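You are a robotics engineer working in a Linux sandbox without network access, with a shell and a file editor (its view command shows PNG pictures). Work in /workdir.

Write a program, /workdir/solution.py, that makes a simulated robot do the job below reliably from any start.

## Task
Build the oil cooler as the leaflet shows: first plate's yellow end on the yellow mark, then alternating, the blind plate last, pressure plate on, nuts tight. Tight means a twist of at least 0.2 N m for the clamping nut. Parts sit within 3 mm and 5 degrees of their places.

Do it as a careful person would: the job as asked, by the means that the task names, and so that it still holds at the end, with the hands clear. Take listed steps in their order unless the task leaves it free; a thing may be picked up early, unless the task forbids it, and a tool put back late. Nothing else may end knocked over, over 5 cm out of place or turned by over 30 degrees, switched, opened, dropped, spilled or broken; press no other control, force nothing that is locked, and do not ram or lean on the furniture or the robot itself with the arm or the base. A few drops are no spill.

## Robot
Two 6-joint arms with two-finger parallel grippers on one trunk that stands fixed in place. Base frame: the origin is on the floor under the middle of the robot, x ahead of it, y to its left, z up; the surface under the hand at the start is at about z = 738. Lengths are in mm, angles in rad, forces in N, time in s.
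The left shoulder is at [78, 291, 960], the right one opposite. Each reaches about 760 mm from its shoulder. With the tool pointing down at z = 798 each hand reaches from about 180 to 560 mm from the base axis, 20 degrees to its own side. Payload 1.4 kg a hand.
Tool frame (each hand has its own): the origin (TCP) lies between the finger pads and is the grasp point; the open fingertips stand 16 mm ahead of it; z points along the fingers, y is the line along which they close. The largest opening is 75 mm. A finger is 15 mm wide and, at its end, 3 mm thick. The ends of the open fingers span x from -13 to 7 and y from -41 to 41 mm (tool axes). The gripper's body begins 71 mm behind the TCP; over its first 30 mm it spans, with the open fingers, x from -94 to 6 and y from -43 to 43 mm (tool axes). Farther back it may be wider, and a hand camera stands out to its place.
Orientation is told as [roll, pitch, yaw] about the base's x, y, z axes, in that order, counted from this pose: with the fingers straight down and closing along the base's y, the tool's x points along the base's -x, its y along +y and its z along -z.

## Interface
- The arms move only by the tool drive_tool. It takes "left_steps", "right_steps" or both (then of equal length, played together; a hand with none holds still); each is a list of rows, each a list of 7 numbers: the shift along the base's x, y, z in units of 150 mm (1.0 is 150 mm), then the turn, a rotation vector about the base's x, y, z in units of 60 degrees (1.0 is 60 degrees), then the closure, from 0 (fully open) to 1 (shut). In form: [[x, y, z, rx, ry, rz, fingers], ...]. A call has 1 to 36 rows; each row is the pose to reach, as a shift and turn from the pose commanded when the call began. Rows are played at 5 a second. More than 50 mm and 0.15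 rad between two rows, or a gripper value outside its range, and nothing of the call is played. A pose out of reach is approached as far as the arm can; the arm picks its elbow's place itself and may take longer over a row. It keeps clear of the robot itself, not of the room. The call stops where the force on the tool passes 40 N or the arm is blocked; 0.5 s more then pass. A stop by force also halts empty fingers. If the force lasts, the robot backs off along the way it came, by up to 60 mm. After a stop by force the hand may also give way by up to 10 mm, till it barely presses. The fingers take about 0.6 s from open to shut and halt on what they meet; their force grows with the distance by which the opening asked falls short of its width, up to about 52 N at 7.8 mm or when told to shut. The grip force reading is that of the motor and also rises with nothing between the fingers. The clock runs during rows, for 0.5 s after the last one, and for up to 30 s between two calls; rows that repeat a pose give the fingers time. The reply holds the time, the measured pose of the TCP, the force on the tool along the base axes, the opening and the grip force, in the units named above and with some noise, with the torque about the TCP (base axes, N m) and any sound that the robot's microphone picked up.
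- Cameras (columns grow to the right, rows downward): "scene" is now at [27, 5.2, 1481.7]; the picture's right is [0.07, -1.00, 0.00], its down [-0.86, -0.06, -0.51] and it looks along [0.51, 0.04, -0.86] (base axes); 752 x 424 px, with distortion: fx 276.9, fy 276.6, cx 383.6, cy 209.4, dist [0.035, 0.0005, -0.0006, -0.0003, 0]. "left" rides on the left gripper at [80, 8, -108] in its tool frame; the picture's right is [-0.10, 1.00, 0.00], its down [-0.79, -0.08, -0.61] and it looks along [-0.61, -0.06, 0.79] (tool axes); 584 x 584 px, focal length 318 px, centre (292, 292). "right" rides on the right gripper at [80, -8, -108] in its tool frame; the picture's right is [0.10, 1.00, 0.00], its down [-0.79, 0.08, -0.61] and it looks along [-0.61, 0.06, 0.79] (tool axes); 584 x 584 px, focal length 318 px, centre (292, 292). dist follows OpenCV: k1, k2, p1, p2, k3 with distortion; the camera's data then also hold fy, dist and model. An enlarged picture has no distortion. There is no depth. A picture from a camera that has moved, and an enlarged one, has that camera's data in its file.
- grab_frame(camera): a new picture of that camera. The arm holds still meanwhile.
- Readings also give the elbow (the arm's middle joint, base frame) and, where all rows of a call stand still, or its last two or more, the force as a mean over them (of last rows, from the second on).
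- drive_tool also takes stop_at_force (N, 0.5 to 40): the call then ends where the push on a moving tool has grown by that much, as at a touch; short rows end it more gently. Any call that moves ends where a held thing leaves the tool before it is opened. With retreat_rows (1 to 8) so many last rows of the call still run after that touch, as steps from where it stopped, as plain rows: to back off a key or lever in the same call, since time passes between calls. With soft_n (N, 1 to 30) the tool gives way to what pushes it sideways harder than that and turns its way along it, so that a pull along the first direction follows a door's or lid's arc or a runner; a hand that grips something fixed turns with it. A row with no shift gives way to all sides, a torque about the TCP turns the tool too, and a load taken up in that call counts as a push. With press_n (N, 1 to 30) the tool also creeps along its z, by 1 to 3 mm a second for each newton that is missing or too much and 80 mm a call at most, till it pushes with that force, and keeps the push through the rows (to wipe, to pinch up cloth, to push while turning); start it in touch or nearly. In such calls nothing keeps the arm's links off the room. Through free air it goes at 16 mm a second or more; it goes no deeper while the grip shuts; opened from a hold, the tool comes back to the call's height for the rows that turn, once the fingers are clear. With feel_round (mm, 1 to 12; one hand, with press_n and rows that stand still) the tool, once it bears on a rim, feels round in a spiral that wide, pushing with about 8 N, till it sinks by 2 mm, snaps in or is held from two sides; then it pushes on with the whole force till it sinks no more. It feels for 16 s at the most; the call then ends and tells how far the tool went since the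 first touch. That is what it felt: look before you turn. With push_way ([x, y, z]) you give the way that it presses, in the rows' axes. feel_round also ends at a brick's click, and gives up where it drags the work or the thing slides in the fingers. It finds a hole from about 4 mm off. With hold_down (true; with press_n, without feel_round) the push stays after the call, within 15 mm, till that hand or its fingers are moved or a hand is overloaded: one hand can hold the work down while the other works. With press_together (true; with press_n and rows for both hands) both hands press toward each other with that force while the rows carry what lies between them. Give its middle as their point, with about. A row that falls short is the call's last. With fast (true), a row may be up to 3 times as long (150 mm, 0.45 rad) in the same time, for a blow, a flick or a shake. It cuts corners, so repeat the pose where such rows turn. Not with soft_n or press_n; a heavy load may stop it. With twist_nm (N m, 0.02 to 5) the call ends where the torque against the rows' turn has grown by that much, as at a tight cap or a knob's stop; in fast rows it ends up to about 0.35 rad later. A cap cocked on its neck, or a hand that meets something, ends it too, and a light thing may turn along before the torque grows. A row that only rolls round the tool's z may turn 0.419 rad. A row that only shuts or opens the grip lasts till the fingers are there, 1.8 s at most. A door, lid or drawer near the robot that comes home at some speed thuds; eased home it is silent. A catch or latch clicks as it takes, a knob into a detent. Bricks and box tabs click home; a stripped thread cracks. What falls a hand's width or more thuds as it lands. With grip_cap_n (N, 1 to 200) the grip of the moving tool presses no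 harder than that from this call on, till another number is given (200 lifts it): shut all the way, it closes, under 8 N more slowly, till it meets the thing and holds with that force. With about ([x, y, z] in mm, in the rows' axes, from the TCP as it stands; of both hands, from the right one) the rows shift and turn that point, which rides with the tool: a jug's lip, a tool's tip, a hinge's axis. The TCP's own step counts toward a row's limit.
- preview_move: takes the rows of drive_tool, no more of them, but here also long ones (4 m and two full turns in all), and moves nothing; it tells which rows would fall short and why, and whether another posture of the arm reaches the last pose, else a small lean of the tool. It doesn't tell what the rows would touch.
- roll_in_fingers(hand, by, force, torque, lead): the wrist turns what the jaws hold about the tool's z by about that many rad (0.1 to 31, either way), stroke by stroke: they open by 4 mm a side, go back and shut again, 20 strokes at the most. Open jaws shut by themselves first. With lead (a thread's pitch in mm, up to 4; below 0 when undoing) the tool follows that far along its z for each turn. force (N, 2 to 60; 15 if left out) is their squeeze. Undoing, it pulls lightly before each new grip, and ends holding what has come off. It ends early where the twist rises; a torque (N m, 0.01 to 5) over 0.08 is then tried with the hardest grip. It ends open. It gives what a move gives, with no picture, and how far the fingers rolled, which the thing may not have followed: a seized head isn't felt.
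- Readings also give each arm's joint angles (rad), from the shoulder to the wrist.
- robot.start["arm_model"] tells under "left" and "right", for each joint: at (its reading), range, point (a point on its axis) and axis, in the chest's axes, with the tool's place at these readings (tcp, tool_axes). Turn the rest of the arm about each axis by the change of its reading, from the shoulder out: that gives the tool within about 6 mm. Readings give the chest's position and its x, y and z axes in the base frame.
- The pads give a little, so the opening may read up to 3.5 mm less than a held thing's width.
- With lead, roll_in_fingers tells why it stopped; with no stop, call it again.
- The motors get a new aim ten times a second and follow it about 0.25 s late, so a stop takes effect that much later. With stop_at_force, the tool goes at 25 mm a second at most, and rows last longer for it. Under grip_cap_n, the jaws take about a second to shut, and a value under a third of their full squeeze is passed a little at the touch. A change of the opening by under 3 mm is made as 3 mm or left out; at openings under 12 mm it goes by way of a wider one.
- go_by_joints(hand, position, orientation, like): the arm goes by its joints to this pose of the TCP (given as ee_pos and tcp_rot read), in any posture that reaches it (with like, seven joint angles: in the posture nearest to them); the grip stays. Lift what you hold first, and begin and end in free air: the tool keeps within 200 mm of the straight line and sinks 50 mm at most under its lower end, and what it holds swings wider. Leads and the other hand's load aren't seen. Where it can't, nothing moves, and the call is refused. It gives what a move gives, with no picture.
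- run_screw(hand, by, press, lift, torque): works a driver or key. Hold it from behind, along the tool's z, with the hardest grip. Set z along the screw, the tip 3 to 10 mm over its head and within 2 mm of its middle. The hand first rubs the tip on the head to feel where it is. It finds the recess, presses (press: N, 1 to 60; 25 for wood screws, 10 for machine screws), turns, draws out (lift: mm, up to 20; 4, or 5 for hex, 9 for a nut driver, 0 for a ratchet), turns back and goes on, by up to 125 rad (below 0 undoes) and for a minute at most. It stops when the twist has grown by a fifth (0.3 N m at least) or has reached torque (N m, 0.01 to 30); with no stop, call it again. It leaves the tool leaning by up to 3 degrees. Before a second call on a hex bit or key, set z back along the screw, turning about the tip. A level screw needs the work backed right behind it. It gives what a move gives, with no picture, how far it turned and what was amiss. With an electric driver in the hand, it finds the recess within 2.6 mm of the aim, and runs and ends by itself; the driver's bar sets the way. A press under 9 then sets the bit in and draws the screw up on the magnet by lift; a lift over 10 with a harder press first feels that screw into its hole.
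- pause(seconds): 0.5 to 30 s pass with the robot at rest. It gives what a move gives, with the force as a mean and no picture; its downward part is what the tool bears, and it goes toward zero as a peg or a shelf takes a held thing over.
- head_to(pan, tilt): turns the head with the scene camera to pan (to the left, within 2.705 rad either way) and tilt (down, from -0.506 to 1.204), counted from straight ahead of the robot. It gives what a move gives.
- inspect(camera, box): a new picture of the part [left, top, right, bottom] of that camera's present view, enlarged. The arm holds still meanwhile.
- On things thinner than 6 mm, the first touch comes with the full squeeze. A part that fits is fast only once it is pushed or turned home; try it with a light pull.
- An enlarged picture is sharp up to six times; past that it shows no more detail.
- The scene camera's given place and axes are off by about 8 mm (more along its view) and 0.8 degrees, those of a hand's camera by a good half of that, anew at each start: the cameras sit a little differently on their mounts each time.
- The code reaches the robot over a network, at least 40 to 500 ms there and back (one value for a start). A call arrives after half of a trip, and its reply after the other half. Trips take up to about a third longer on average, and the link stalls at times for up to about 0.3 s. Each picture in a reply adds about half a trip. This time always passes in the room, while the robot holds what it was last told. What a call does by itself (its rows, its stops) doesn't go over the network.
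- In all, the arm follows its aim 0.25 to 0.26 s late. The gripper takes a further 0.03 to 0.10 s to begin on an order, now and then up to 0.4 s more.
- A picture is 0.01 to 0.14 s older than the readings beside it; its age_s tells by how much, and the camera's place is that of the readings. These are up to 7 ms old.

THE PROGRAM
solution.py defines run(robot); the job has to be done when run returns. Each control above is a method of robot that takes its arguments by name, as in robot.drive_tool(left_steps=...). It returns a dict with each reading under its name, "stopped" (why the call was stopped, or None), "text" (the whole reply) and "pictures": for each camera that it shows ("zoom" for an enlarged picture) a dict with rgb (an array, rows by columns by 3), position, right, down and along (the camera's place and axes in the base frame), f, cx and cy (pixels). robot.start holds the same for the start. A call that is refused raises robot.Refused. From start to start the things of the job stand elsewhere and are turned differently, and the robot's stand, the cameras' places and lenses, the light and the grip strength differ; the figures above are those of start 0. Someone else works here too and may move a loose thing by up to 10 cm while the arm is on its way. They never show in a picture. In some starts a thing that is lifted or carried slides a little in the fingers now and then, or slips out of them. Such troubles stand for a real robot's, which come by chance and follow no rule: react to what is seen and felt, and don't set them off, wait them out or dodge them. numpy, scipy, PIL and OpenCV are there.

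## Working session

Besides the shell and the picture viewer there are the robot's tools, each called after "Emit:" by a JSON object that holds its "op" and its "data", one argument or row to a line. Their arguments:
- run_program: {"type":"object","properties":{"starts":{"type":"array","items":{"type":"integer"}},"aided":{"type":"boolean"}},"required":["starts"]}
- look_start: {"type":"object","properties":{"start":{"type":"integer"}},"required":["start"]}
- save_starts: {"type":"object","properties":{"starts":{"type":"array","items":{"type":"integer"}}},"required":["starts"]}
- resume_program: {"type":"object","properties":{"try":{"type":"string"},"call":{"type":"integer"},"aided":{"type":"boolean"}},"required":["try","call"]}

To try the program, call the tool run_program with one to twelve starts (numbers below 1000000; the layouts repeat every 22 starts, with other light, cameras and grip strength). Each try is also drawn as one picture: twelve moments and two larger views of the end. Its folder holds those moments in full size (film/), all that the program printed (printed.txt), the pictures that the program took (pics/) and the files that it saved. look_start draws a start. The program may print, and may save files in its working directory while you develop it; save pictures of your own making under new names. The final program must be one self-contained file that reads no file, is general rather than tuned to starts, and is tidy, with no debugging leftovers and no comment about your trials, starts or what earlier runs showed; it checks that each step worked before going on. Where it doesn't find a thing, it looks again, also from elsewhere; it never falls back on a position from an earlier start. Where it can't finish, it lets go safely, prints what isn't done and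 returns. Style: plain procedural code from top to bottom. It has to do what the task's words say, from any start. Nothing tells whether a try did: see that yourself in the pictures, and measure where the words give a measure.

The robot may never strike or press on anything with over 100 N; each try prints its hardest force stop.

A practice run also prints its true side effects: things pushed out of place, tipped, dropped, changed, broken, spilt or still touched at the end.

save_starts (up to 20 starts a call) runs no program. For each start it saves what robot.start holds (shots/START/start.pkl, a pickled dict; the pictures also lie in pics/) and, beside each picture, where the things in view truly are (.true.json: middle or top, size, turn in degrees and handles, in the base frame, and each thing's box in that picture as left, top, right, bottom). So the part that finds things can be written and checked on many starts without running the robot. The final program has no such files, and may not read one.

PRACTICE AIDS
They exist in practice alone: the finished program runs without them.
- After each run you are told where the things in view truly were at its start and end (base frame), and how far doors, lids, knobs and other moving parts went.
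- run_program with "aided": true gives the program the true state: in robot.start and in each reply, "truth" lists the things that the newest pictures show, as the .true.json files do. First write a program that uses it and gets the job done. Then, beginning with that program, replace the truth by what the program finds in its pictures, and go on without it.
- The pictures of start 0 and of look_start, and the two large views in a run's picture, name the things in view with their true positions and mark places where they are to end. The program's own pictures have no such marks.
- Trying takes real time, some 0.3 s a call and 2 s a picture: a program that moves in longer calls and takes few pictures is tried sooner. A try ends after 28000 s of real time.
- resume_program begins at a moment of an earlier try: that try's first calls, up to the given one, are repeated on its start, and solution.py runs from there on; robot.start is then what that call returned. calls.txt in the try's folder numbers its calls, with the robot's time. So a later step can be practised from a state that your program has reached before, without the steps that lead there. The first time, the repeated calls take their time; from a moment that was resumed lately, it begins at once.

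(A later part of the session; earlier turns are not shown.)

```bash
cd /workdir && cat src/c_motion.py src/d_looking.py
```

```text
# ---------------------------------------------------------------- moving the arms

FRICTION = np.array([0.0055, 0.013, 0.007, 0.0045, 0.005, 0.0045])     # how far each joint trails its command
STIFFNESS = np.array([80.0, 80.0, 80.0, 10.0, 10.0, 10.0])             # N m per rad of each joint
LEVER = np.array([480.0, 520.0, 330.0, 240.0, 170.0, 90.0])            # mm at the work per rad of each joint
PLAY = 0.0024                                                          # of the first joint, behind its motor
WEIGHTS = {"plate": 0.5, "cover": 4.2, "nut": 0.4}


class Trouble(Exception):
    """A step did not go as it should have."""


class Unseen(Trouble):
    """A camera did not find what it was to look at."""


class Missing(Trouble):
    """The part that comes next is not among those seen."""


def play_left(turned):
    """The share of the first joint's lag that remains after a turn: a quick swing takes most of it up."""
    return 0.3 if abs(turned) > 1.5 * DEG else 1.0


def keep_pose(hand, T):
    arm = arms[hand]
    turned = inverse(hand, T)[0][0] - inverse(hand, arm.get("read", T))[0][0]
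    arm.update(read=T, play=np.clip(arm["play"] - turned, -PLAY, PLAY) * play_left(turned))


def keep_readings(reply):
    for hand, arm in arms.items():
        R = Rotation.from_euler("xyz", reply[hand + "_tcp_rot"]).as_matrix() @ DOWN
        keep_pose(hand, pose(reply[hand + "_ee_pos"], R))
        arm.update(opening=reply[hand + "_gripper_width"], torque=np.array(reply[hand + "_torque"]))


def joints(hand):
    arm = arms[hand]
    return inverse(hand, arm["read"])[0] + arm["offsets"] + [arm["play"], 0, 0, 0, 0, 0]


def tool_pose(hand):
    """Where the tool truly is, by the readings and the calibration."""
    return forward(hand, joints(hand))


def between(A, B, step=30.0, turn=0.12):
    """Poses along the straight way from A to B, without A."""
    shift, spin = B[:3, 3] - A[:3, 3], rotvec(B[:3, :3] @ A[:3, :3].T)
    n = max(1, int(np.ceil(max(norm(shift) / step, norm(spin) / turn))))
    return [pose(A[:3, 3] + shift * k / n, rot(spin * k / n) @ A[:3, :3]) for k in range(1, n + 1)]


def command(hand, aims, **options):
    """Plays commanded poses; tells why the robot stopped, or None."""
    arm = arms[hand]
    pace = 2 if options.get("fast") else 1
    aims = [T for A, B in zip([arm["aim"]] + aims, aims) for T in between(A, B, 48, 0.148 * pace)]
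    for first in range(0, len(aims), 36):
        part, now = aims[first:first + 36], arm["aim"]
        rows = [[*(T[:3, 3] - now[:3, 3]) / 150, *rotvec(T[:3, :3] @ now[:3, :3].T) / (60 * DEG), arm["closure"]]
                for T in part]
        reply = world["robot"].drive_tool(**{hand + "_steps": np.round(rows, 6).tolist()}, **options)
        keep_readings(reply)
        arm["aim"] = part[-1]
        if reply["stopped"] or "out of reach" in reply["text"]:
            note("STOPPED", hand, reply["text"])  #dbg
            arm["aim"] = arm["read"]
            return reply["stopped"] or "the pose was not reached"
    return None


def sag(hand, q):
    """How far the joints give way to each newton that hangs from the fingertips."""
    heights = [apply(forward(hand, q + step), [0, 0, TIP])[2] for step in np.eye(7, 6) / 1000]
    return (heights[6] - np.array(heights[:6])) / STIFFNESS


def follow(hand, path, **options):
    """Takes the tool along true poses, leading each joint by its friction and its load."""
    arm = arms[hand]
    start = passed = joints(hand)
    way, aims = np.zeros(6), []
    for T in path:
        q = inverse(hand, T)[0]
        moves = np.abs(q - passed) * LEVER > 0.4
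        way = np.where(moves, np.sign(q - passed) * [play_left(2 * (q - passed)[0]), 1, 1, 1, 1, 1], way)
        passed = np.where(moves, q, passed)
        aims.append(forward(hand, q - arm["offsets"] + arm["bias"] + FRICTION * way - arm["load"] * sag(hand, q)))
    stopped = command(hand, aims, **options)
    trace("follow", hand=hand, start=start, q=q, end=joints(hand), bias=arm["bias"].copy(), way=way, n=len(path), load=arm["load"])  #dbg
    if stopped:
        raise Trouble(f"the {hand} arm was stopped: {stopped}")
    return (q - joints(hand)) * np.abs(way)


def move(hand, T, step=30.0):
    """Goes straight to T through free air."""
    short = follow(hand, between(tool_pose(hand), T, step))
    arms[hand]["bias"] += 0.15 * np.clip(short, -0.012, 0.012)


def miss(hand, T):
    """How far the tool is off T: sideways, in height, and by its turn at 50 mm from the TCP."""
    now = tool_pose(hand)
    return np.array([norm((now - T)[:2, 3]), abs((now - T)[2, 3]), 50 * norm(gap(now, T)[3:])])


def settle(hand, T, within=(1.0, 1.5, 0.7), tries=8):
    """Goes to T through free air and corrects until the tool rests there."""
    for _ in range(tries):
        if np.all(miss(hand, T) < within):
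            return
        move(hand, T, 15.0)


def set_fingers(hand, opening):
    arm = arms[hand]
    arm["closure"] = 1 - opening / 75
    command(hand, [arm["aim"]] * 2)


def facing(yaw, tilt=0.0):
    """The tool's axes: turned by yaw from straight down, and tilted about the closing line, camera down for tilt < 0."""
    return rz(yaw) @ DOWN @ ry(tilt)


def within_reach(hand, T, pivot=None):
    """T, brought within the arm's reach: leaned about the pivot if there is one, else drawn toward the shoulder."""
    inward = unit(np.array([60 - T[0, 3], 300 * SIDE[hand] - T[1, 3], 0]))
    for step in range(150):
        q, stretch = inverse(hand, T)
        if q[3] - arms[hand]["offsets"][3] > 1.48 or (stretch < 5 and pivot is not None and step < 30):
            about = pose(T[:3, 3] if pivot is None else pivot)
            T = about @ pose(R=rot(0.5 * DEG * np.cross([0, 0, 1], inward))) @ inv(about) @ T
        elif stretch < 5:
            T = pose(max(1, 5 - stretch) * inward) @ T
        else:
            break
    return T


def travel(hand, goal, height):
    """Rises to the height, crosses over there by the way that the wrist can turn, and sinks to the goal."""
    now = tool_pose(hand)
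    A, B = [within_reach(hand, raised(T, max(0, height - T[2, 3]))) for T in (now, goal)]
    yaw_a, yaw_b = [SIDE[hand] * (q[5] - q[0]) for q in (inverse(hand, A)[0], inverse(hand, B)[0])]
    lean_a, lean_b = rz(-yaw_a) @ A[:3, :3], rz(-yaw_b) @ B[:3, :3]
    shift, spin = B[:3, 3] - A[:3, 3], rotvec(lean_b @ lean_a.T)
    n = 1 + int(max(norm(shift) / 40, np.hypot(yaw_b - yaw_a, norm(spin)) / 0.135))
    across = [pose(A[:3, 3] + k * shift, rz(yaw_a + k * (yaw_b - yaw_a)) @ rot(k * spin) @ lean_a)
              for k in np.arange(1, n + 1) / n]
    path = between(now, A) + [A] + across + between(B, goal)
    short = follow(hand, [within_reach(hand, T) for T in path])
    arms[hand]["bias"] += 0.15 * np.clip(short, -0.012, 0.012)


def parking_pose(hand):
    return pose([190, 530 * SIDE[hand], 1005], DOWN)


def is_parked(hand):
    return norm((tool_pose(hand) - parking_pose(hand))[:3, 3]) < 50


def park(hand):
    if not is_parked(hand):
        travel(hand, parking_pose(hand), 980)


# ---------------------------------------------------------------- looking and calibrating

def zoom_box(pic, place, width):
    """The part of a picture that shows so many mm around a place."""
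    rows, cols = pic["rgb"].shape[:2]
    depth = apply(inv(pic["pose"]), place)[2]
    half = min(pic["f"] * width / depth, cols) / 2 * np.array([1, rows / cols])
    middle = np.clip(project(pic, pose(), place), half, [cols, rows] - half)
    return [int(round(edge)) for edge in (*(middle - half), *(middle + half))]


def fetch_picture(camera, box=None):
    robot = world["robot"]
    reply = robot.grab_frame(camera=camera) if box is None else robot.inspect(camera=camera, box=box)
    return next(iter(reply["pictures"].values()))


def scene_picture(place, width):
    picture = fetch_picture("scene", zoom_box(world["scene"], place, width))
    return prepare(picture, world["scene"]["pose"])


def hand_picture(hand, box=None):
    arm = arms[hand]
    picture = fetch_picture(hand, box)
    keep_pose(hand, camera_pose(picture) @ inv(arm["given mount"]))
    tool = tool_pose(hand)
    return mask_gripper(prepare(picture, tool @ arm["mount"]), tool, arm["opening"])


def viewpoint(hand, place, R, distance, above=0.25):
    """The tool's pose with axes R from which its camera sees a place, so many rad above the picture's middle."""
    mount = arms[hand]["mount"]
    seen = apply(mount, distance * np.array([0, -np.sin(above), np.cos(above)]))
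    return within_reach(hand, pose(place - R @ seen, R), place)


def find_base():
    """Finds the cooler's base with the head camera and levels that camera by it."""
    model = base_shape()
    for pan, tilt in ((0.0, 1.0), (0.25, 0.9), (-0.25, 0.9)):
        keep_readings(world["robot"].head_to(pan=pan, tilt=tilt))
        world["robot"].pause(seconds=0.5)
        picture = fetch_picture("scene")
        world["scene"] = prepare(picture, camera_pose(picture))
        middle = pose([500, 0, 738 + BASE_HEIGHT])
        pic = scene_picture(middle[:3, 3], 1100)
        guesses = search(pic, model, middle, (180, 400), np.arange(0, 360, 4) * DEG, 3, 2.5)
        rough, _ = best_fit(pic, model, guesses, (20, 20, 20, 0.02, 0.02, 0.1))
        pic = scene_picture(rough[:3, 3], 400)
        guesses = [along_sight(pic, levelled(rough), height) for height in (0, -15, 15)]
        base, quality = best_fit(pic, model, guesses, (20, 20, 20, 0.03, 0.03, 0.1))
        if quality > 0.72:
            world["base"], world["base in scene"] = levelled(base), inv(pic["pose"]) @ base
            return
    raise Trouble("the cooler's base was not found")


def measure_mount(hand):
    """Finds how the camera sits on the hand from the outline of the open fingers."""
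    arm = arms[hand]
    pic = prepare(fetch_picture(hand), arm["given mount"])
    guesses = [pose([0, y, z]) for z in (4, -6, 14) for y in (0, -6, 6)]
    tool, quality = best_fit(pic, finger_shape(arm["opening"]), guesses, (6, 6, 8, 0.008, 0.008, 0.008),
                             (20, 12, 8, 5, 3, 2, 2))
    note("fingers", hand, gap(pose(), tool), quality)  #dbg
    if quality > 0.6:
        arm["mount"] = inv(tool) @ arm["given mount"]
        arm["fingers"].append(inv(arm["mount"])[:3, 3])


def solve_calibration(views, first_base):
    """Fits the base's pose, the joints' offsets and the cameras' mounts to all views of the base."""
    def adopt(x):
        world["base"] = nudge(first_base, [*x[:3], 0, 0, x[3]])
        for arm, part in zip(arms.values(), x[4:].reshape(2, 12)):
            arm["offsets"], arm["mount"] = part[:6], nudge(arm["given mount"], part[6:])

    def misfit(x):
        adopt(x * spread)
        seen = [gap(world["base"], forward(hand, q + arms[hand]["offsets"]) @ arms[hand]["mount"] @ base)
                / [0.8, 0.8, 0.5, 0.003, 0.003, 0.003] for hand, q, base in views]
        fingers = [apply(arm["mount"], tcp) / [1.2, 0.6, 1.5] for arm in arms.values() for tcp in arm["fingers"]]
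        return np.concatenate([x] + seen + fingers)

    spread = np.array([15, 15, 15, 0.015] + ([0.02] * 3 + [0.05, 0.05, 0.03] + [5] * 3 + [0.01] * 3) * 2)
    result = least_squares(misfit, np.zeros(28))
    adopt(result.x * spread)
    note("calibration", np.abs(result.fun[28:]).max(), world["base"][:3, 3], [(a["offsets"] / DEG, gap(a["given mount"], a["mount"])[:3], [apply(a["mount"], t) for t in a["fingers"]]) for a in arms.values()])  #dbg
    world["table"] = world["base"][2, 3] - BASE_HEIGHT
    world["scene"]["pose"] = world["base"] @ inv(world["base in scene"])


def calibrate():
    """Each hand looks at the base from several sides."""
    first_base, model, views = world["base"], base_shape(), []
    for hand, s in SIDE.items():
        for yaw, tilt, distance in ((-20, 10, 330), (-30, -15, 340), (-90, -10, 310), (-100, 20, 270), (50, 25, 270)):
            base = world["base"]
            travel(hand, viewpoint(hand, base[:3, 3], facing(s * yaw * DEG, tilt * DEG), distance), base[2, 3] + 130)
            if len(arms[hand]["fingers"]) < 2:
                measure_mount(hand)
            pic = hand_picture(hand)
            guesses = itertools.chain([base], (T for height in (0, -20, 20, -40, 40) for T in search(
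                pic, model, raised(base, height), (80, 80), np.arange(-12, 13, 2) * DEG, 1, 2.5)))
            seen, quality = best_fit(pic, model, guesses, (30, 30, 30, 0.1, 0.1, 0.1), (16, 12, 8, 8, 5, 3, 2, 2))
            note("view", hand, quality, gap(base, seen))  #dbg
            if quality > 0.75:
                views.append((hand, joints(hand) - arms[hand]["offsets"], inv(pic["pose"]) @ seen))
                solve_calibration(views, first_base)
        if sum(view[0] == hand for view in views) < 3:
            raise Trouble(f"the {hand} hand's camera did not find the base")
        park(hand)


def views_by_hand():
    """Each hand looks behind the cooler and over its own side of the table."""
    base, views = world["base"], []
    for hand, s in SIDE.items():
        for x, y, yaw, tilt, distance in ((100, 0, -80, 15, 320), (0, 330, 0, 10, 400)):
            middle = pose([base[0, 3] + x, base[1, 3] + s * y, world["table"]])
            goal = viewpoint(hand, middle[:3, 3], facing(s * yaw * DEG, tilt * DEG), distance)
            travel(hand, within_reach(hand, raised(goal, max(0, base[2, 3] + 110 - goal[2, 3]))), base[2, 3] + 130)
            views.append((middle, hand_picture(hand)))
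        park(hand)
    return views


def survey(by_hand=False):
    """Finds the loose parts with the head camera, and with the hands' too if asked; gives the pictures."""
    for hand in SIDE:
        park(hand)
    base = world["base"]
    middles = [pose([500, base[1, 3] + side, world["table"]]) for side in (0, 340, -340)]
    views = [(middle, scene_picture(middle[:3, 3], 780)) for middle in middles]
    views += views_by_hand() if by_hand else []
    world["parts"] = {"plate": [], "cover": [], "nut": []}
    for kind, height, turns, count in (("plate", PLATE_ON_RAILS, np.arange(0, 360, 5) * DEG, 10),
                                       ("cover", COVER_THICKNESS, np.arange(0, 180, 4) * DEG, 3)):
        seen = [(quality, T, pic) for middle, pic in views
                for T, quality in find_lying(pic, kind, raised(middle, height), (280, 340), turns, count)
                if quality > 0.7]
        for _, T, pic in sorted(seen, key=lambda sight: -sight[0]):
            known = any(norm(T[:3, 3] - part["pose"][:3, 3]) < 15 for part in world["parts"][kind])
            on_cooler = any(np.all(np.abs(gap(base, along_sight(pic, T, base[2, 3] + up - T[2, 3]))[:2]) < (110, 45))
                            for up in range(0, 80, 10))
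            if not known and not (on_cooler and T[2, 3] > base[2, 3] - 10):
                world["parts"][kind].append(dict(pose=T, blind=kind == "plate" and is_blind(pic, T)))
    survey_nuts(views)
    note("SURVEY", [(kind, [(p["pose"], p["blind"]) for p in parts]) for kind, parts in world["parts"].items()], world["studs taken"])  #dbg
    return [pic for _, pic in views]


def nut_sightings(views):
    """Spots on the table or on the fitted cover where there may be a nut, the likeliest first."""
    floors = [(middle, pic, (230, 220)) for middle, pic in views]
    if world["top"] and world["top"][0] == "cover":
        floors.insert(0, (raised(world["base"], COVER_TOP), views[0][1], (110, 55)))
    for finder, height in ((search_bores, NUT_HEIGHT), (search_brass, 10)):
        for floor, pic, radius in floors:
            yield from ((raised(T, -height)[:3, 3], pic) for T in finder(pic, raised(floor, height), radius, 6))


def survey_nuts(views):
    """Looks closely at each sighting until all nuts are found, and notes which of them are on studs."""
    attitudes = [rz(yaw * DEG) @ ry(tilt * DEG) for tilt in (0, 180, 90, 20, 160, 45, 135, 68, 112)
                 for yaw in range(0, 360, 20 if tilt % 180 else 360)]
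    nuts, world["studs taken"] = [], []
    for spot, pic in nut_sightings(views):
        if any(norm(T[:2, 3] - spot[:2]) < 18 for T, _ in nuts):
            continue
        if norm(pic["pose"][:3, 3] - spot) > 600:
            pic = scene_picture(spot, 380)
        best = None, 0.0
        for R in attitudes:
            if best[1] < 0.88:
                best = max(best, find_nut(pic, resting_nut(spot, R), 12), key=lambda nut: nut[1])
        note("sighting", spot, *best)  #dbg
        if best[1] > 0.72 and all(norm((best[0] - T)[:3, 3]) > 8 for T, _ in nuts):
            nuts.append(best)
        if sum(quality > 0.85 for _, quality in nuts) == len(STUDS):
            break
    for T, _ in sorted(nuts, key=lambda nut: -nut[1])[:len(STUDS)]:
        under = [stud for stud in STUDS if norm(gap(world["base"], T)[:2] - stud) < 11 and tilt_of(T) < 25 * DEG]
        world["studs taken"] += under
        if not under:
            world["parts"]["nut"].append(dict(pose=T, blind=False))


def map_clutter(pics):
    """Notes how much room to leave over the plates' rails and over other bright things, such as racks and leaflets."""
    def disc(cells):
        return cv2.getStructuringElement(cv2.MORPH_ELLIPSE, (cells, cells))

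    middle, green = pose([500, world["base"][1, 3], world["table"] + 30]), 0
    for pic in pics:
        for to_block, half in obstacles():
            pic = mask_out(pic, inv(to_block), list(itertools.product(*zip(-half - 6, half + 6))))
        top, free = from_above(pic, middle, (320, 760), 2.0)
        green = np.maximum(green, top[..., 1] * free)
    bright = cv2.morphologyEx(np.uint8(green > 1.4 * np.median(green[green > 0])), cv2.MORPH_CLOSE, disc(15))
    cv2.drawContours(bright, cv2.findContours(bright, cv2.RETR_EXTERNAL, cv2.CHAIN_APPROX_NONE)[0], -1, 1, -1)
    bright = cv2.morphologyEx(bright, cv2.MORPH_OPEN, disc(19))
    heights = 40.0 * cv2.dilate(bright, disc(7)) + 135.0 * cv2.erode(bright, disc(11))
    for part, x in itertools.product(world["parts"]["plate"], (55, -55)):
        ends = (apply(inv(middle) @ part["pose"], [(x, -44, 0), (x, 44, 0)])[:, :2] + (320, 760)) / 2
        heights = np.maximum(heights, cv2.polylines(0 * heights, [np.int32(ends.round())], False, RAIL_HEIGHT, 8))
    world["clutter"] = middle[:2, 3] - (322, 762), np.float32(np.pad(heights, 1))
    cv2.imwrite("clutter.png", np.uint8(np.dstack([green, green, np.maximum(green, 255 * (heights > 0))])))  #dbg


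def begin(robot):
    world.update(robot=robot, top=None)
    for hand in SIDE:
        arms[hand] = dict(offsets=np.zeros(6), bias=np.zeros(6), play=0.0, load=0.0, closure=0.0, fingers=[], grip=None,
                          failed=[])
    keep_readings(robot.start)
    for hand, arm in arms.items():
        arm["aim"], arm["view"] = arm["read"], robot.start["pictures"][hand]
        arm["given mount"] = arm["mount"] = inv(arm["read"]) @ camera_pose(arm["view"])
```

```bash
cd /workdir && cat src/e_planning.py src/f_handling.py
```

```text
# ---------------------------------------------------------------- choosing grips

OUT_OF_REACH = 1000.0       # the least that a pose costs which the arm cannot take
FAILURE = 25.0              # what a grip costs more for each time that it has failed


def cheapest(ways, is_possible):
    """Of ways that begin with their cost, the cheapest one within reach that is possible, or None."""
    return next((way for way in sorted(ways, key=lambda way: way[0])
                 if way[0] < OUT_OF_REACH and is_possible(*way[1:])), None)


def block(T, low, high):
    """An obstacle: a box between two corners in the frame T."""
    return inv(T @ pose(np.add(low, high) / 2)), np.subtract(high, low) / 2


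def obstacles(without=None):
    """The cooler as far as it is built, and the loose parts."""
    base = world["base"]
    blocks = [block(base, (-115, -55, -BASE_HEIGHT), (115, 55, -44)), block(base, (-110, -50, -44), (110, 50, 0))]
    blocks += [block(base, (x - 4, y - 4, 0), (x + 4, y + 4, PIN_HEIGHT)) for x, y in PINS]
    blocks += [block(base, (x - 4, y - 4, 0), (x + 4, y + 4, STUD_HEIGHT)) for x, y in STUDS]
    placed = [(kind, part["pose"]) for kind, parts in world["parts"].items() for part in parts if part is not without]
    if world["top"]:
        placed.append((world["top"][0], base @ world["top"][1]))
    return blocks + [block(T, *corners) for kind, T in placed for corners in BODIES[kind]]


@functools.cache
def hand_points(hand, opening):
    """Points on the fingers, the gripper's body, the wrist and the camera, in the tool's frame."""
    points = []
    for up in np.arange(0, 80, 5.0):
        back = np.interp(up, [0, 6, 26, 41, 51, 66], [-4, -11, -28, -43, -54, -94])
        thick = np.interp(up, [0, 26, 63], [2, 7, 25])
        points += [(x, s * (opening / 2 + y), TIP - up) for x in np.linspace(back, 6, 2 + int((6 - back) / 8))
                   for y in np.linspace(0, thick, 2 + int(thick / 10)) for s in (1, -1)]
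    points += itertools.product(np.linspace(-94, 6, 11), np.linspace(-50, 50, 11), (-65, -90))
    points += [(-44 + 38 * np.cos(a), 38 * np.sin(a), z) for a in np.arange(0, 6.2, 0.39) for z in range(-260, -90, 20)]
    points += itertools.product(range(9, 100, 10), 8 * SIDE[hand] + np.array([-13, 0, 13]), (-103, -129))
    return np.array(points, float)


def clearance(points, blocks):
    beyond = [np.abs(apply(T, points)) - half for T, half in blocks]
    return min((norm(np.maximum(d, 0), axis=1) + np.minimum(d.max(1), 0)).min() for d in beyond)


def make_grip(spot, yaw, tilt, lean, width, slack, cost, final):
    """A way to hold a part: the tool's pose in the part's frame, with the higher fingertip at the spot's depth.

    A final grip leaves free what has to go onto the cooler; the others only serve to bring a part nearer."""
    upright = rz(yaw * DEG) @ rx(lean * DEG)
    R, opening = upright @ facing(0, tilt * DEG), width + slack
    tips = np.array(spot, float) - upright[:, 2] * opening / 2 * abs(np.tan(lean * DEG))
    lowest = tips[2] - np.abs(R[2, :2]) @ [5, opening / 2 + 2]
    tips += upright[:, 2] * max(0, 0.5 - PLATE_ON_RAILS - lowest)
    return dict(hold=pose(tips - R @ [1, 0, TIP], R), up=upright[:, 2], width=width * np.cos(lean * DEG),
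                opening=opening, cost=cost, final=final)


GRIPS = {
    "plate": [make_grip((0, 0, -5), yaw, tilt, lean, 58, 12, abs(tilt + 20) / 10 + abs(lean), tilt < -8)
              for yaw in (0, 180) for tilt in (-31, -26, -20, -14, 0, 15) for lean in (0, 5, -5)]
    + [make_grip((x, 0, -2.5), yaw, tilt, 0, 58, 12, 30 + abs(tilt) / 10 + abs(x) / 10, False)
       for x in (0, 25, -25) for yaw in (0, 180) for tilt in (-30, -15, 0, 15, 25)]
    + [make_grip((end * 91.7, y, -6), 90 - 90 * end, tilt, lean, 23.6, 7,
                 10 + abs(tilt + 10) / 10 + lean ** 2 / 20, False)
       for end in (1, -1) for y in (17.2, -17.2) for tilt in range(-20, 31, 10) for lean in range(-22, 23, 2)],
    "cover": [make_grip((0, 0, 9), yaw, tilt, 0, 14, 24, abs(tilt + 20) / 10, True)
              for yaw in (0, 180) for tilt in range(-45, 1, 5)]
    + [make_grip((0, 0, 9), yaw, tilt, 0, 40, 18, 10 + abs(tilt + 10) / 10, True)
       for yaw in (90, 270) for tilt in range(-40, 1, 10)],
    "nut": [make_grip((0, 0, -9), yaw, tilt, 0, 26, 14, abs(tilt + 15) / 5, True)
            for yaw in range(0, 360, 15) for tilt in (0, -8, -15, -22, -28, -34, -40)]}


def strain(hand, T):
    """What working at a pose costs: the arm is the less exact, the more it is stretched."""
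    spare = spare_reach(hand, T)
    return OUT_OF_REACH - 10 * spare if spare < 0 else 8 * np.exp(-spare / 10)


def taking(hand, grip, T):
    """What it costs to take a part at T; a grip counts the more, the more often it has failed there."""
    tool = T @ grip["hold"]
    return strain(hand, tool) + FAILURE * sum(norm((tool - failed)[:3, 3]) < 12 for failed in arms[hand]["failed"])


def is_clear(hand, grip, T, blocks, margin=4.0):
    """Whether the hand can come down on a part at T without touching anything else."""
    points = apply(T @ grip["hold"], hand_points(hand, grip["opening"]))
    corner, heights = world["clutter"]
    floor = world["table"] + sample(heights, (points[None, :, :2] - corner) / 2)[0]
    return (np.all(points[:, 2] > floor + margin - 6)
            and all(clearance(points + height * T[:3, :3] @ grip["up"], blocks) > margin for height in (0, 25)))


def has_room(kind, T, blocks):
    (left, near, bottom), (right, far, _) = BODIES[kind][0]
    underside = list(itertools.product(np.linspace(left, right, 20), np.linspace(near, far, 5), (bottom,)))
    return clearance(apply(T, underside), blocks) > 8


def over_seat(base, seat, height, roll=0.0):
    """A part's pose at a height over the base and above its seat, rolled about the base's long axis."""
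    return base @ pose([*seat[:2, 3], height], rx(roll) @ seat[:3, :3])


def seating(hand, kind, hold, seats, height=None):
    """The cheapest way to bring a held part onto one of its seats: cost, seat, and the roll that the reach asks for."""
    above, rolls = {"plate": (PIN_HEIGHT + 10, range(-8, 9)), "cover": (PIN_HEIGHT + 16, range(-2, 3)),
                    "nut": (STUD_HEIGHT + NUT_HEIGHT + 8, (0,))}[kind]
    ways = [(strain(hand, over_seat(world["base"], seat, height or above, roll * DEG) @ hold) + 0.6 * abs(roll),
             seat, roll * DEG) for seat in seats for roll in rolls]
    return min(ways, key=lambda way: way[0])


def plan(kind, parts, seats, margin):
    """The next move toward getting one of the parts onto a seat: part, hand, grip, and a place to put it down first
    if no hand can do it well in one go. None if there is no such move."""
    finals = [(grip["cost"] + seating(hand, kind, grip["hold"], seats)[0], hand, grip)
              for hand in SIDE for grip in GRIPS[kind] if grip["final"]]

    def direct(T, blocks):
        grips = [(cost + taking(hand, grip, T), hand, grip) for cost, hand, grip in finals if cost < OUT_OF_REACH]
        return cheapest(grips, lambda hand, grip: is_clear(hand, grip, T, blocks, margin))

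    def is_possible(part, hand, grip, rest):
        return rest is None or all(is_clear(hand, grip, T, obstacles(part), margin) for T in (part["pose"], rest))

    ways = [(way[0] + norm((world["base"] - part["pose"])[:3, 3]) / 30, part, *way[1:], None) for part in parts
            if (way := direct(part["pose"], obstacles(part)))]
    for part in parts if all(way[0] > 2 * FAILURE for way in ways) else ():
        blocks = obstacles(part)
        rests = [(way[0] + norm(gap(part["pose"], T) / [50, 50, 50, 1, 1, 1]), T)
                 for T in free_rests(kind, blocks) if (way := direct(T, blocks))]
        for hand, grip in itertools.product(SIDE, GRIPS[kind]):
            first = grip["cost"] + taking(hand, grip, part["pose"])
            if first < OUT_OF_REACH:
                ways += [(first + strain(hand, T @ grip["hold"]) + then, part, hand, grip, T) for then, T in rests]
    way = cheapest(ways, is_possible)
    return way and way[1:]


def plan_righting(nuts, margin):
    """A move that tips a fallen nut toward upright, or at least brings it to where a hand can do so; or None."""
    yaws, tilts, ways = np.arange(0, 360, 15) * DEG, np.arange(-42, 31, 12) * DEG, []

    def around(nut, yaw, tilt):
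        R = facing(yaw, tilt)
        return pose(apply(nut, [0, 0, -KNURL_HEIGHT / 2]) - R @ [1, 0, TIP - 2], R)

    def grip_on(nut, yaw, tilt):
        return dict(hold=inv(nut) @ around(nut, yaw, tilt), up=nut[2, :3], width=26, opening=40, final=False)

    def tipping_place(hand, T, blocks):
        ends = tilts[[0, -1]]
        places = [(sum(strain(hand, around(rest, yaw, end)) for end in ends) + norm((rest - T)[:3, 3]) / 100, rest, yaw)
                  for rest in world["rests"]["nut"] if has_room("nut", rest, blocks) for yaw in yaws]
        return cheapest(places, lambda rest, yaw: all(
            is_clear(hand, grip_on(rest, yaw, end), rest, blocks, margin + 3) for end in ends))

    for nut, hand in itertools.product(nuts, SIDE):
        T = nut["pose"]
        across = yaws if abs(T[2, 2]) > 0.99 else np.arctan2(T[1, 2], T[0, 2]) + np.array([0, np.pi])
        place = tipping_place(hand, T, obstacles(nut))
        for yaw, tilt, end in itertools.product(across, tilts, tilts) if place else ():
            grip = grip_on(T, yaw, tilt)
            rest = resting_nut(apply(place[1], [0, 0, -NUT_HEIGHT]), facing(place[2], end) @ grip["hold"][:3, :3].T)
            quarters = np.searchsorted([33, 112], tilt_of(rest) / DEG)       # of a turn, that it will settle at
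            cost = place[0] + taking(hand, grip, T) + 100 * quarters + abs(tilt_of(rest) / DEG - 90 * quarters)
            ways.append((cost, nut, hand, grip, rest))
    way = cheapest(ways, lambda nut, hand, grip, _: is_clear(hand, grip, nut["pose"], obstacles(nut), margin))
    return way and way[1:]


def next_move(kind, parts, seats):
    for margin in (4.0, 0.5):
        way = plan(kind, parts, seats, margin) or (kind == "nut" and plan_righting(parts, margin))
        if way:
            return way
    raise Missing(f"no {kind} was found that a hand can get at")


def free_rests(kind, blocks):
    """Poses where a part can be put down for a while: places that other parts have left."""
    return [T @ pose(R=rz(turn)) for T in world["rests"][kind] if has_room(kind, T, blocks)
            for turn in np.arange(0, 360, 45 if kind == "nut" else 180) * DEG]


# ---------------------------------------------------------------- handling the parts

def look_at_lying(hand, kind, T, radius):
    """The lying part near T as this hand's camera sees it."""
    pic, best = hand_picture(hand), (None, 0.6)
    for around in [raised(T, height) for height in (0, 6, -6)]:
        if best[1] < 0.8:
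            found = [find_nut(pic, around, radius)] if kind == "nut" else find_lying(
                pic, kind, around, (radius, radius), np.arange(-9, 10, 3) * DEG, 2)
            best = max([best] + found, key=lambda part: part[1])
    note("lying", kind, best[0] is not None and gap(T, best[0]) * [1, 1, 1, 57, 57, 57], best[1])  #dbg
    if best[0] is None:
        raise Trouble(f"the {kind} is not where it was")
    return best[0]


def look_at_nut(hand, T):
    """The pose of a nut near T, from its bore in an enlarged picture, and the quality of the fit."""
    camera = dict(arms[hand]["view"], pose=tool_pose(hand) @ arms[hand]["mount"])
    pic = hand_picture(hand, zoom_box(camera, T[:3, 3], 56))
    guesses = search_bores(pic, T, (14, 14), 2) + [raised(T, height) for height in (0, 2, -2, 4, -4)]
    return best_fit(pic, SHAPES["bore"], guesses, (5, 5, 5, 0.1, 0.1, 0.001))


def look_at_held(hand, kind, pic=None):
    """Measures how the part sits in the fingers; tells by how many mm its rim has moved there."""
    arm, tool = arms[hand], tool_pose(hand)
    if arm["opening"] < arm["grip"]["width"] - 5:
        raise Trouble(f"the {kind} has left the fingers")
    if kind == "nut" and not arm["grip"]["final"]:
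        return 0.0
    if kind == "nut":
        T, quality = look_at_nut(hand, tool @ inv(arm["hold"]))
    else:
        pivot = pose([1, 0, TIP - 4])
        guesses = [tool @ pivot @ pose(shift, ry(turn * DEG)) @ inv(pivot) @ inv(arm["hold"])
                   for shift in ((0, 0, 0), (0, 0, 4), (7, 0, 0), (-7, 0, 0)) for turn in (0, 5, -5, 12, -12)]
        T, quality = best_fit(pic or hand_picture(hand), SHAPES[kind], guesses, (5, 5, 5, 0.1, 0.1, 0.1))
    hold = inv(T) @ tool_pose(hand)
    change = gap(inv(arm["hold"]), inv(hold))
    note("held", kind, change * [1, 1, 1, 57, 57, 57], quality, arm["opening"])  #dbg
    trace("held", kind=kind, T=T, cam=tool_pose(hand) @ arm["mount"], tool=tool, q=quality)  #dbg
    if quality < 0.6:
        raise Unseen(f"the {kind} is not seen in the fingers")
    arm["hold"] = hold
    return norm(change[:3]) + (13 if kind == "nut" else 90) * norm(change[3:])


def look_at_base(pic, model):
    """The base's pose as a camera finds it from where it is now."""
    for hand, arm in arms.items():
        if arm["grip"]:
            corners = list(itertools.product(*zip(*BODIES[arm["taken"][0]][0])))
            pic = mask_out(pic, tool_pose(hand) @ inv(arm["hold"]), corners)
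    guesses = [raised(world["base"], height) for height in (0, 4, -4, 8, -8)]
    base, quality = best_fit(pic, model, guesses, (6, 6, 4, 0.01, 0.01, 0.02), (10, 6, 4, 3, 2, 2))
    note("base", gap(world["base"], base) * [1, 1, 1, 57, 57, 57], quality)  #dbg
    trace("base", T=base, cam=pic["pose"], model=model, q=quality)  #dbg
    if quality < 0.3 + 0.03 * norm(gap(world["base"], base)[:3]):
        raise Unseen("the base is not seen in its place")
    return base


def pick(hand, kind, part, grip):
    arm, T = arms[hand], part["pose"]
    park(OTHER[hand])
    arm["closure"] = 1 - grip["opening"] / 75
    arm["failed"].append(T @ grip["hold"])      # taken back once the fingers have closed on the part

    def above(height):
        return T @ pose(height * grip["up"]) @ grip["hold"]

    travel(hand, within_reach(hand, stepped_back(above(45), 25 * grip["final"]), T[:3, 3]), carry_height(kind))
    T = look_at_lying(hand, kind, T, 25)
    if spare_reach(hand, above(0)) < -4 or not is_clear(hand, grip, T, obstacles(part), -2):
        raise Trouble(f"the {kind} does not lie where this hand can take it")
    settle(hand, above(22), (2, 3, 1))
    T = look_at_lying(hand, kind, T, 8)
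    for _ in range(4):
        settle(hand, above(11), (1.2, 2.5, 0.7))
        follow(hand, [above(7), above(3), above(0)])
        for _ in range(2):
            if miss(hand, above(0))[1] > 1.5:
                follow(hand, [above(0)])
        note("down", miss(hand, above(0)), spare_reach(hand, above(0)))  #dbg
        if np.all(miss(hand, above(0))[:2] < 3):
            break
        move(hand, above(16))
    else:
        raise Trouble(f"the fingers did not get down beside the {kind}")
    set_fingers(hand, 0)
    note("shut", arm["opening"], grip["width"])  #dbg
    if not -4 < arm["opening"] - grip["width"] < 2.5:
        raise Trouble(f"the fingers did not close on the {kind}")
    arm.update(grip=grip, hold=inv(T) @ tool_pose(hand), load=WEIGHTS[kind], taken=(kind, T))
    arm["failed"].pop()
    world["parts"][kind] = [other for other in world["parts"][kind] if other is not part]
    move(hand, within_reach(hand, raised(tool_pose(hand), 20)), 7)
    look_at_held(hand, kind)


def stepped_back(tool, distance):
    """The tool's pose shifted level, toward its camera's side."""
    return pose(distance * unit(tool[:3, 0] * [1, 1, 0])) @ tool


def carry_height(kind):
    return world["base"][2, 3] + PIN_HEIGHT + (55 if kind == "cover" else 45)


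def let_go(hand):
    arm = arms[hand]
    set_fingers(hand, arm["grip"]["opening"])
    arm.update(grip=None, load=0.0)


def rise(hand, height=None):
    """Draws the fingers out upward and lifts the hand to a height, or clear of the cooler's pins."""
    now = tool_pose(hand)
    lift = (height or carry_height("nut") - 12) - now[2, 3]
    if lift > 8:
        out = pose(min(lift, 24) * unit([0, 0, 1] - now[2, 1] * now[:3, 1])) @ now
        path = between(now, out, 8) + between(out, raised(out, max(0, lift - 24)), 15)
        follow(hand, [within_reach(hand, T, T[:3, 3]) for T in path])


def put_down(hand, kind, T):
    """Carries the held part to T, close over the table if that way is free, and leaves it there."""
    arm, blocks = arms[hand], obstacles()
    now, over = tool_pose(hand) @ inv(arm["hold"]), raised(T, 30)
    free = norm(gap(now, over)[3:]) < 1 and all(
        has_room(kind, at, blocks) and is_clear(hand, arm["grip"], at, blocks, 8) for at in between(now, over, 15))
    travel(hand, within_reach(hand, over @ arm["hold"]), 0 if free else carry_height(kind))
    with contextlib.suppress(Unseen):
        look_at_held(hand, kind)
    settle(hand, raised(T, 14) @ arm["hold"], (3, 4, 1))
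    follow(hand, [raised(T, height) @ arm["hold"] for height in (8, 4, 1, -2)])
    let_go(hand)
    rise(hand, T[2, 3] + 45)


def stack_part(hand, kind, seats):
    """Lowers the held plate or cover along the pins onto the stack."""
    arm, thickness = arms[hand], COVER_THICKNESS if kind == "cover" else PLATE_STEP / 2
    _, seat, roll = seating(hand, kind, arm["hold"], seats)
    base, clear, stack = world["base"], PIN_HEIGHT + thickness, seat[2, 3] - thickness

    def tool_at(height):
        return over_seat(base, seat, height, roll) @ arm["hold"]

    for _ in range(4):
        aside = pose([-115 if kind == "cover" else -78, 0, 0]) @ stepped_back(tool_at(clear + 22), 60)
        travel(hand, within_reach(hand, aside), carry_height(kind))
        pic = hand_picture(hand)
        look_at_held(hand, kind, pic)
        base = look_at_base(pic, base_shape(world["top"]))
        move(hand, within_reach(hand, tool_at(clear + 14)))
        look_at_held(hand, kind)
        settle(hand, tool_at(clear + 5), (0.9, 2.5, 0.5))
        note("hover", miss(hand, tool_at(clear + 5)), spare_reach(hand, tool_at(clear + 5)), roll / DEG)  #dbg
        follow(hand, [tool_at(height) for height in clear - np.arange(0, 17, 4)])
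        moved = look_at_held(hand, kind)
        note("on pins", moved, gap(over_seat(base, seat, clear - 16, roll), tool_pose(hand) @ inv(arm["hold"])) * [1, 1, 1, 57, 57, 57])  #dbg
        if moved < 5 and miss(hand, tool_at(clear - 16))[1] < 7:
            break
        move(hand, within_reach(hand, tool_at(clear + 14)))
    else:
        raise Trouble(f"the {kind} does not go onto the pins")
    on_pins, roll = tool_at(clear - 16), seating(hand, kind, arm["hold"], [seat], seat[2, 3] + 8)[2]
    tips = apply(inv(base) @ tool_at(0), hand_points(hand, arm["grip"]["opening"]))[:, 2].min()
    lowest = max(stack + thickness - 3, stack + 1 - tips)
    follow(hand, between(on_pins, tool_at(lowest), 7))
    note("low", lowest - stack - thickness, miss(hand, tool_at(lowest)))  #dbg
    let_go(hand)
    rise(hand)
    move(hand, within_reach(hand, raised(stepped_back(tool_pose(hand), 70), 20)))
    if not is_seated(hand_picture(hand), kind, seat):
        raise Trouble(f"the {kind} is not in its seat")


def is_seated(pic, kind, seat):
    """Whether the picture shows the plate or cover in its seat; if so, it is the cooler's new top."""
    base = look_at_base(pic, base_shape((kind, seat), False))
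    (T, quality), (_, turned) = [fit(pic, SHAPES[kind], base @ seat @ pose(R=rz(turn)), (5, 5, 5, 0.05, 0.05, 0.05),
                                     (8, 5, 3, 2, 2)) for turn in (0, np.pi)]
    off = gap(base @ seat, T)
    note("SEATED?", off * [1, 1, 1, 57, 57, 57], quality, turned, truth("plate", base[:3, 3] + [0, 0, 70]))  #dbg
    trace("seated", kind=kind, T=T, cam=pic["pose"], q=quality)  #dbg
    seated = (quality > max(0.6, turned if kind == "plate" else 0)
              and norm(off[:2]) < 3 and abs(off[2]) < 2.5 and norm(off[3:]) < 3 * DEG)
    if seated:
        world["top"] = kind, nudge(seat, off * [1, 1, 0, 0, 0, 1]) if kind == "plate" else seat
    return seated
```

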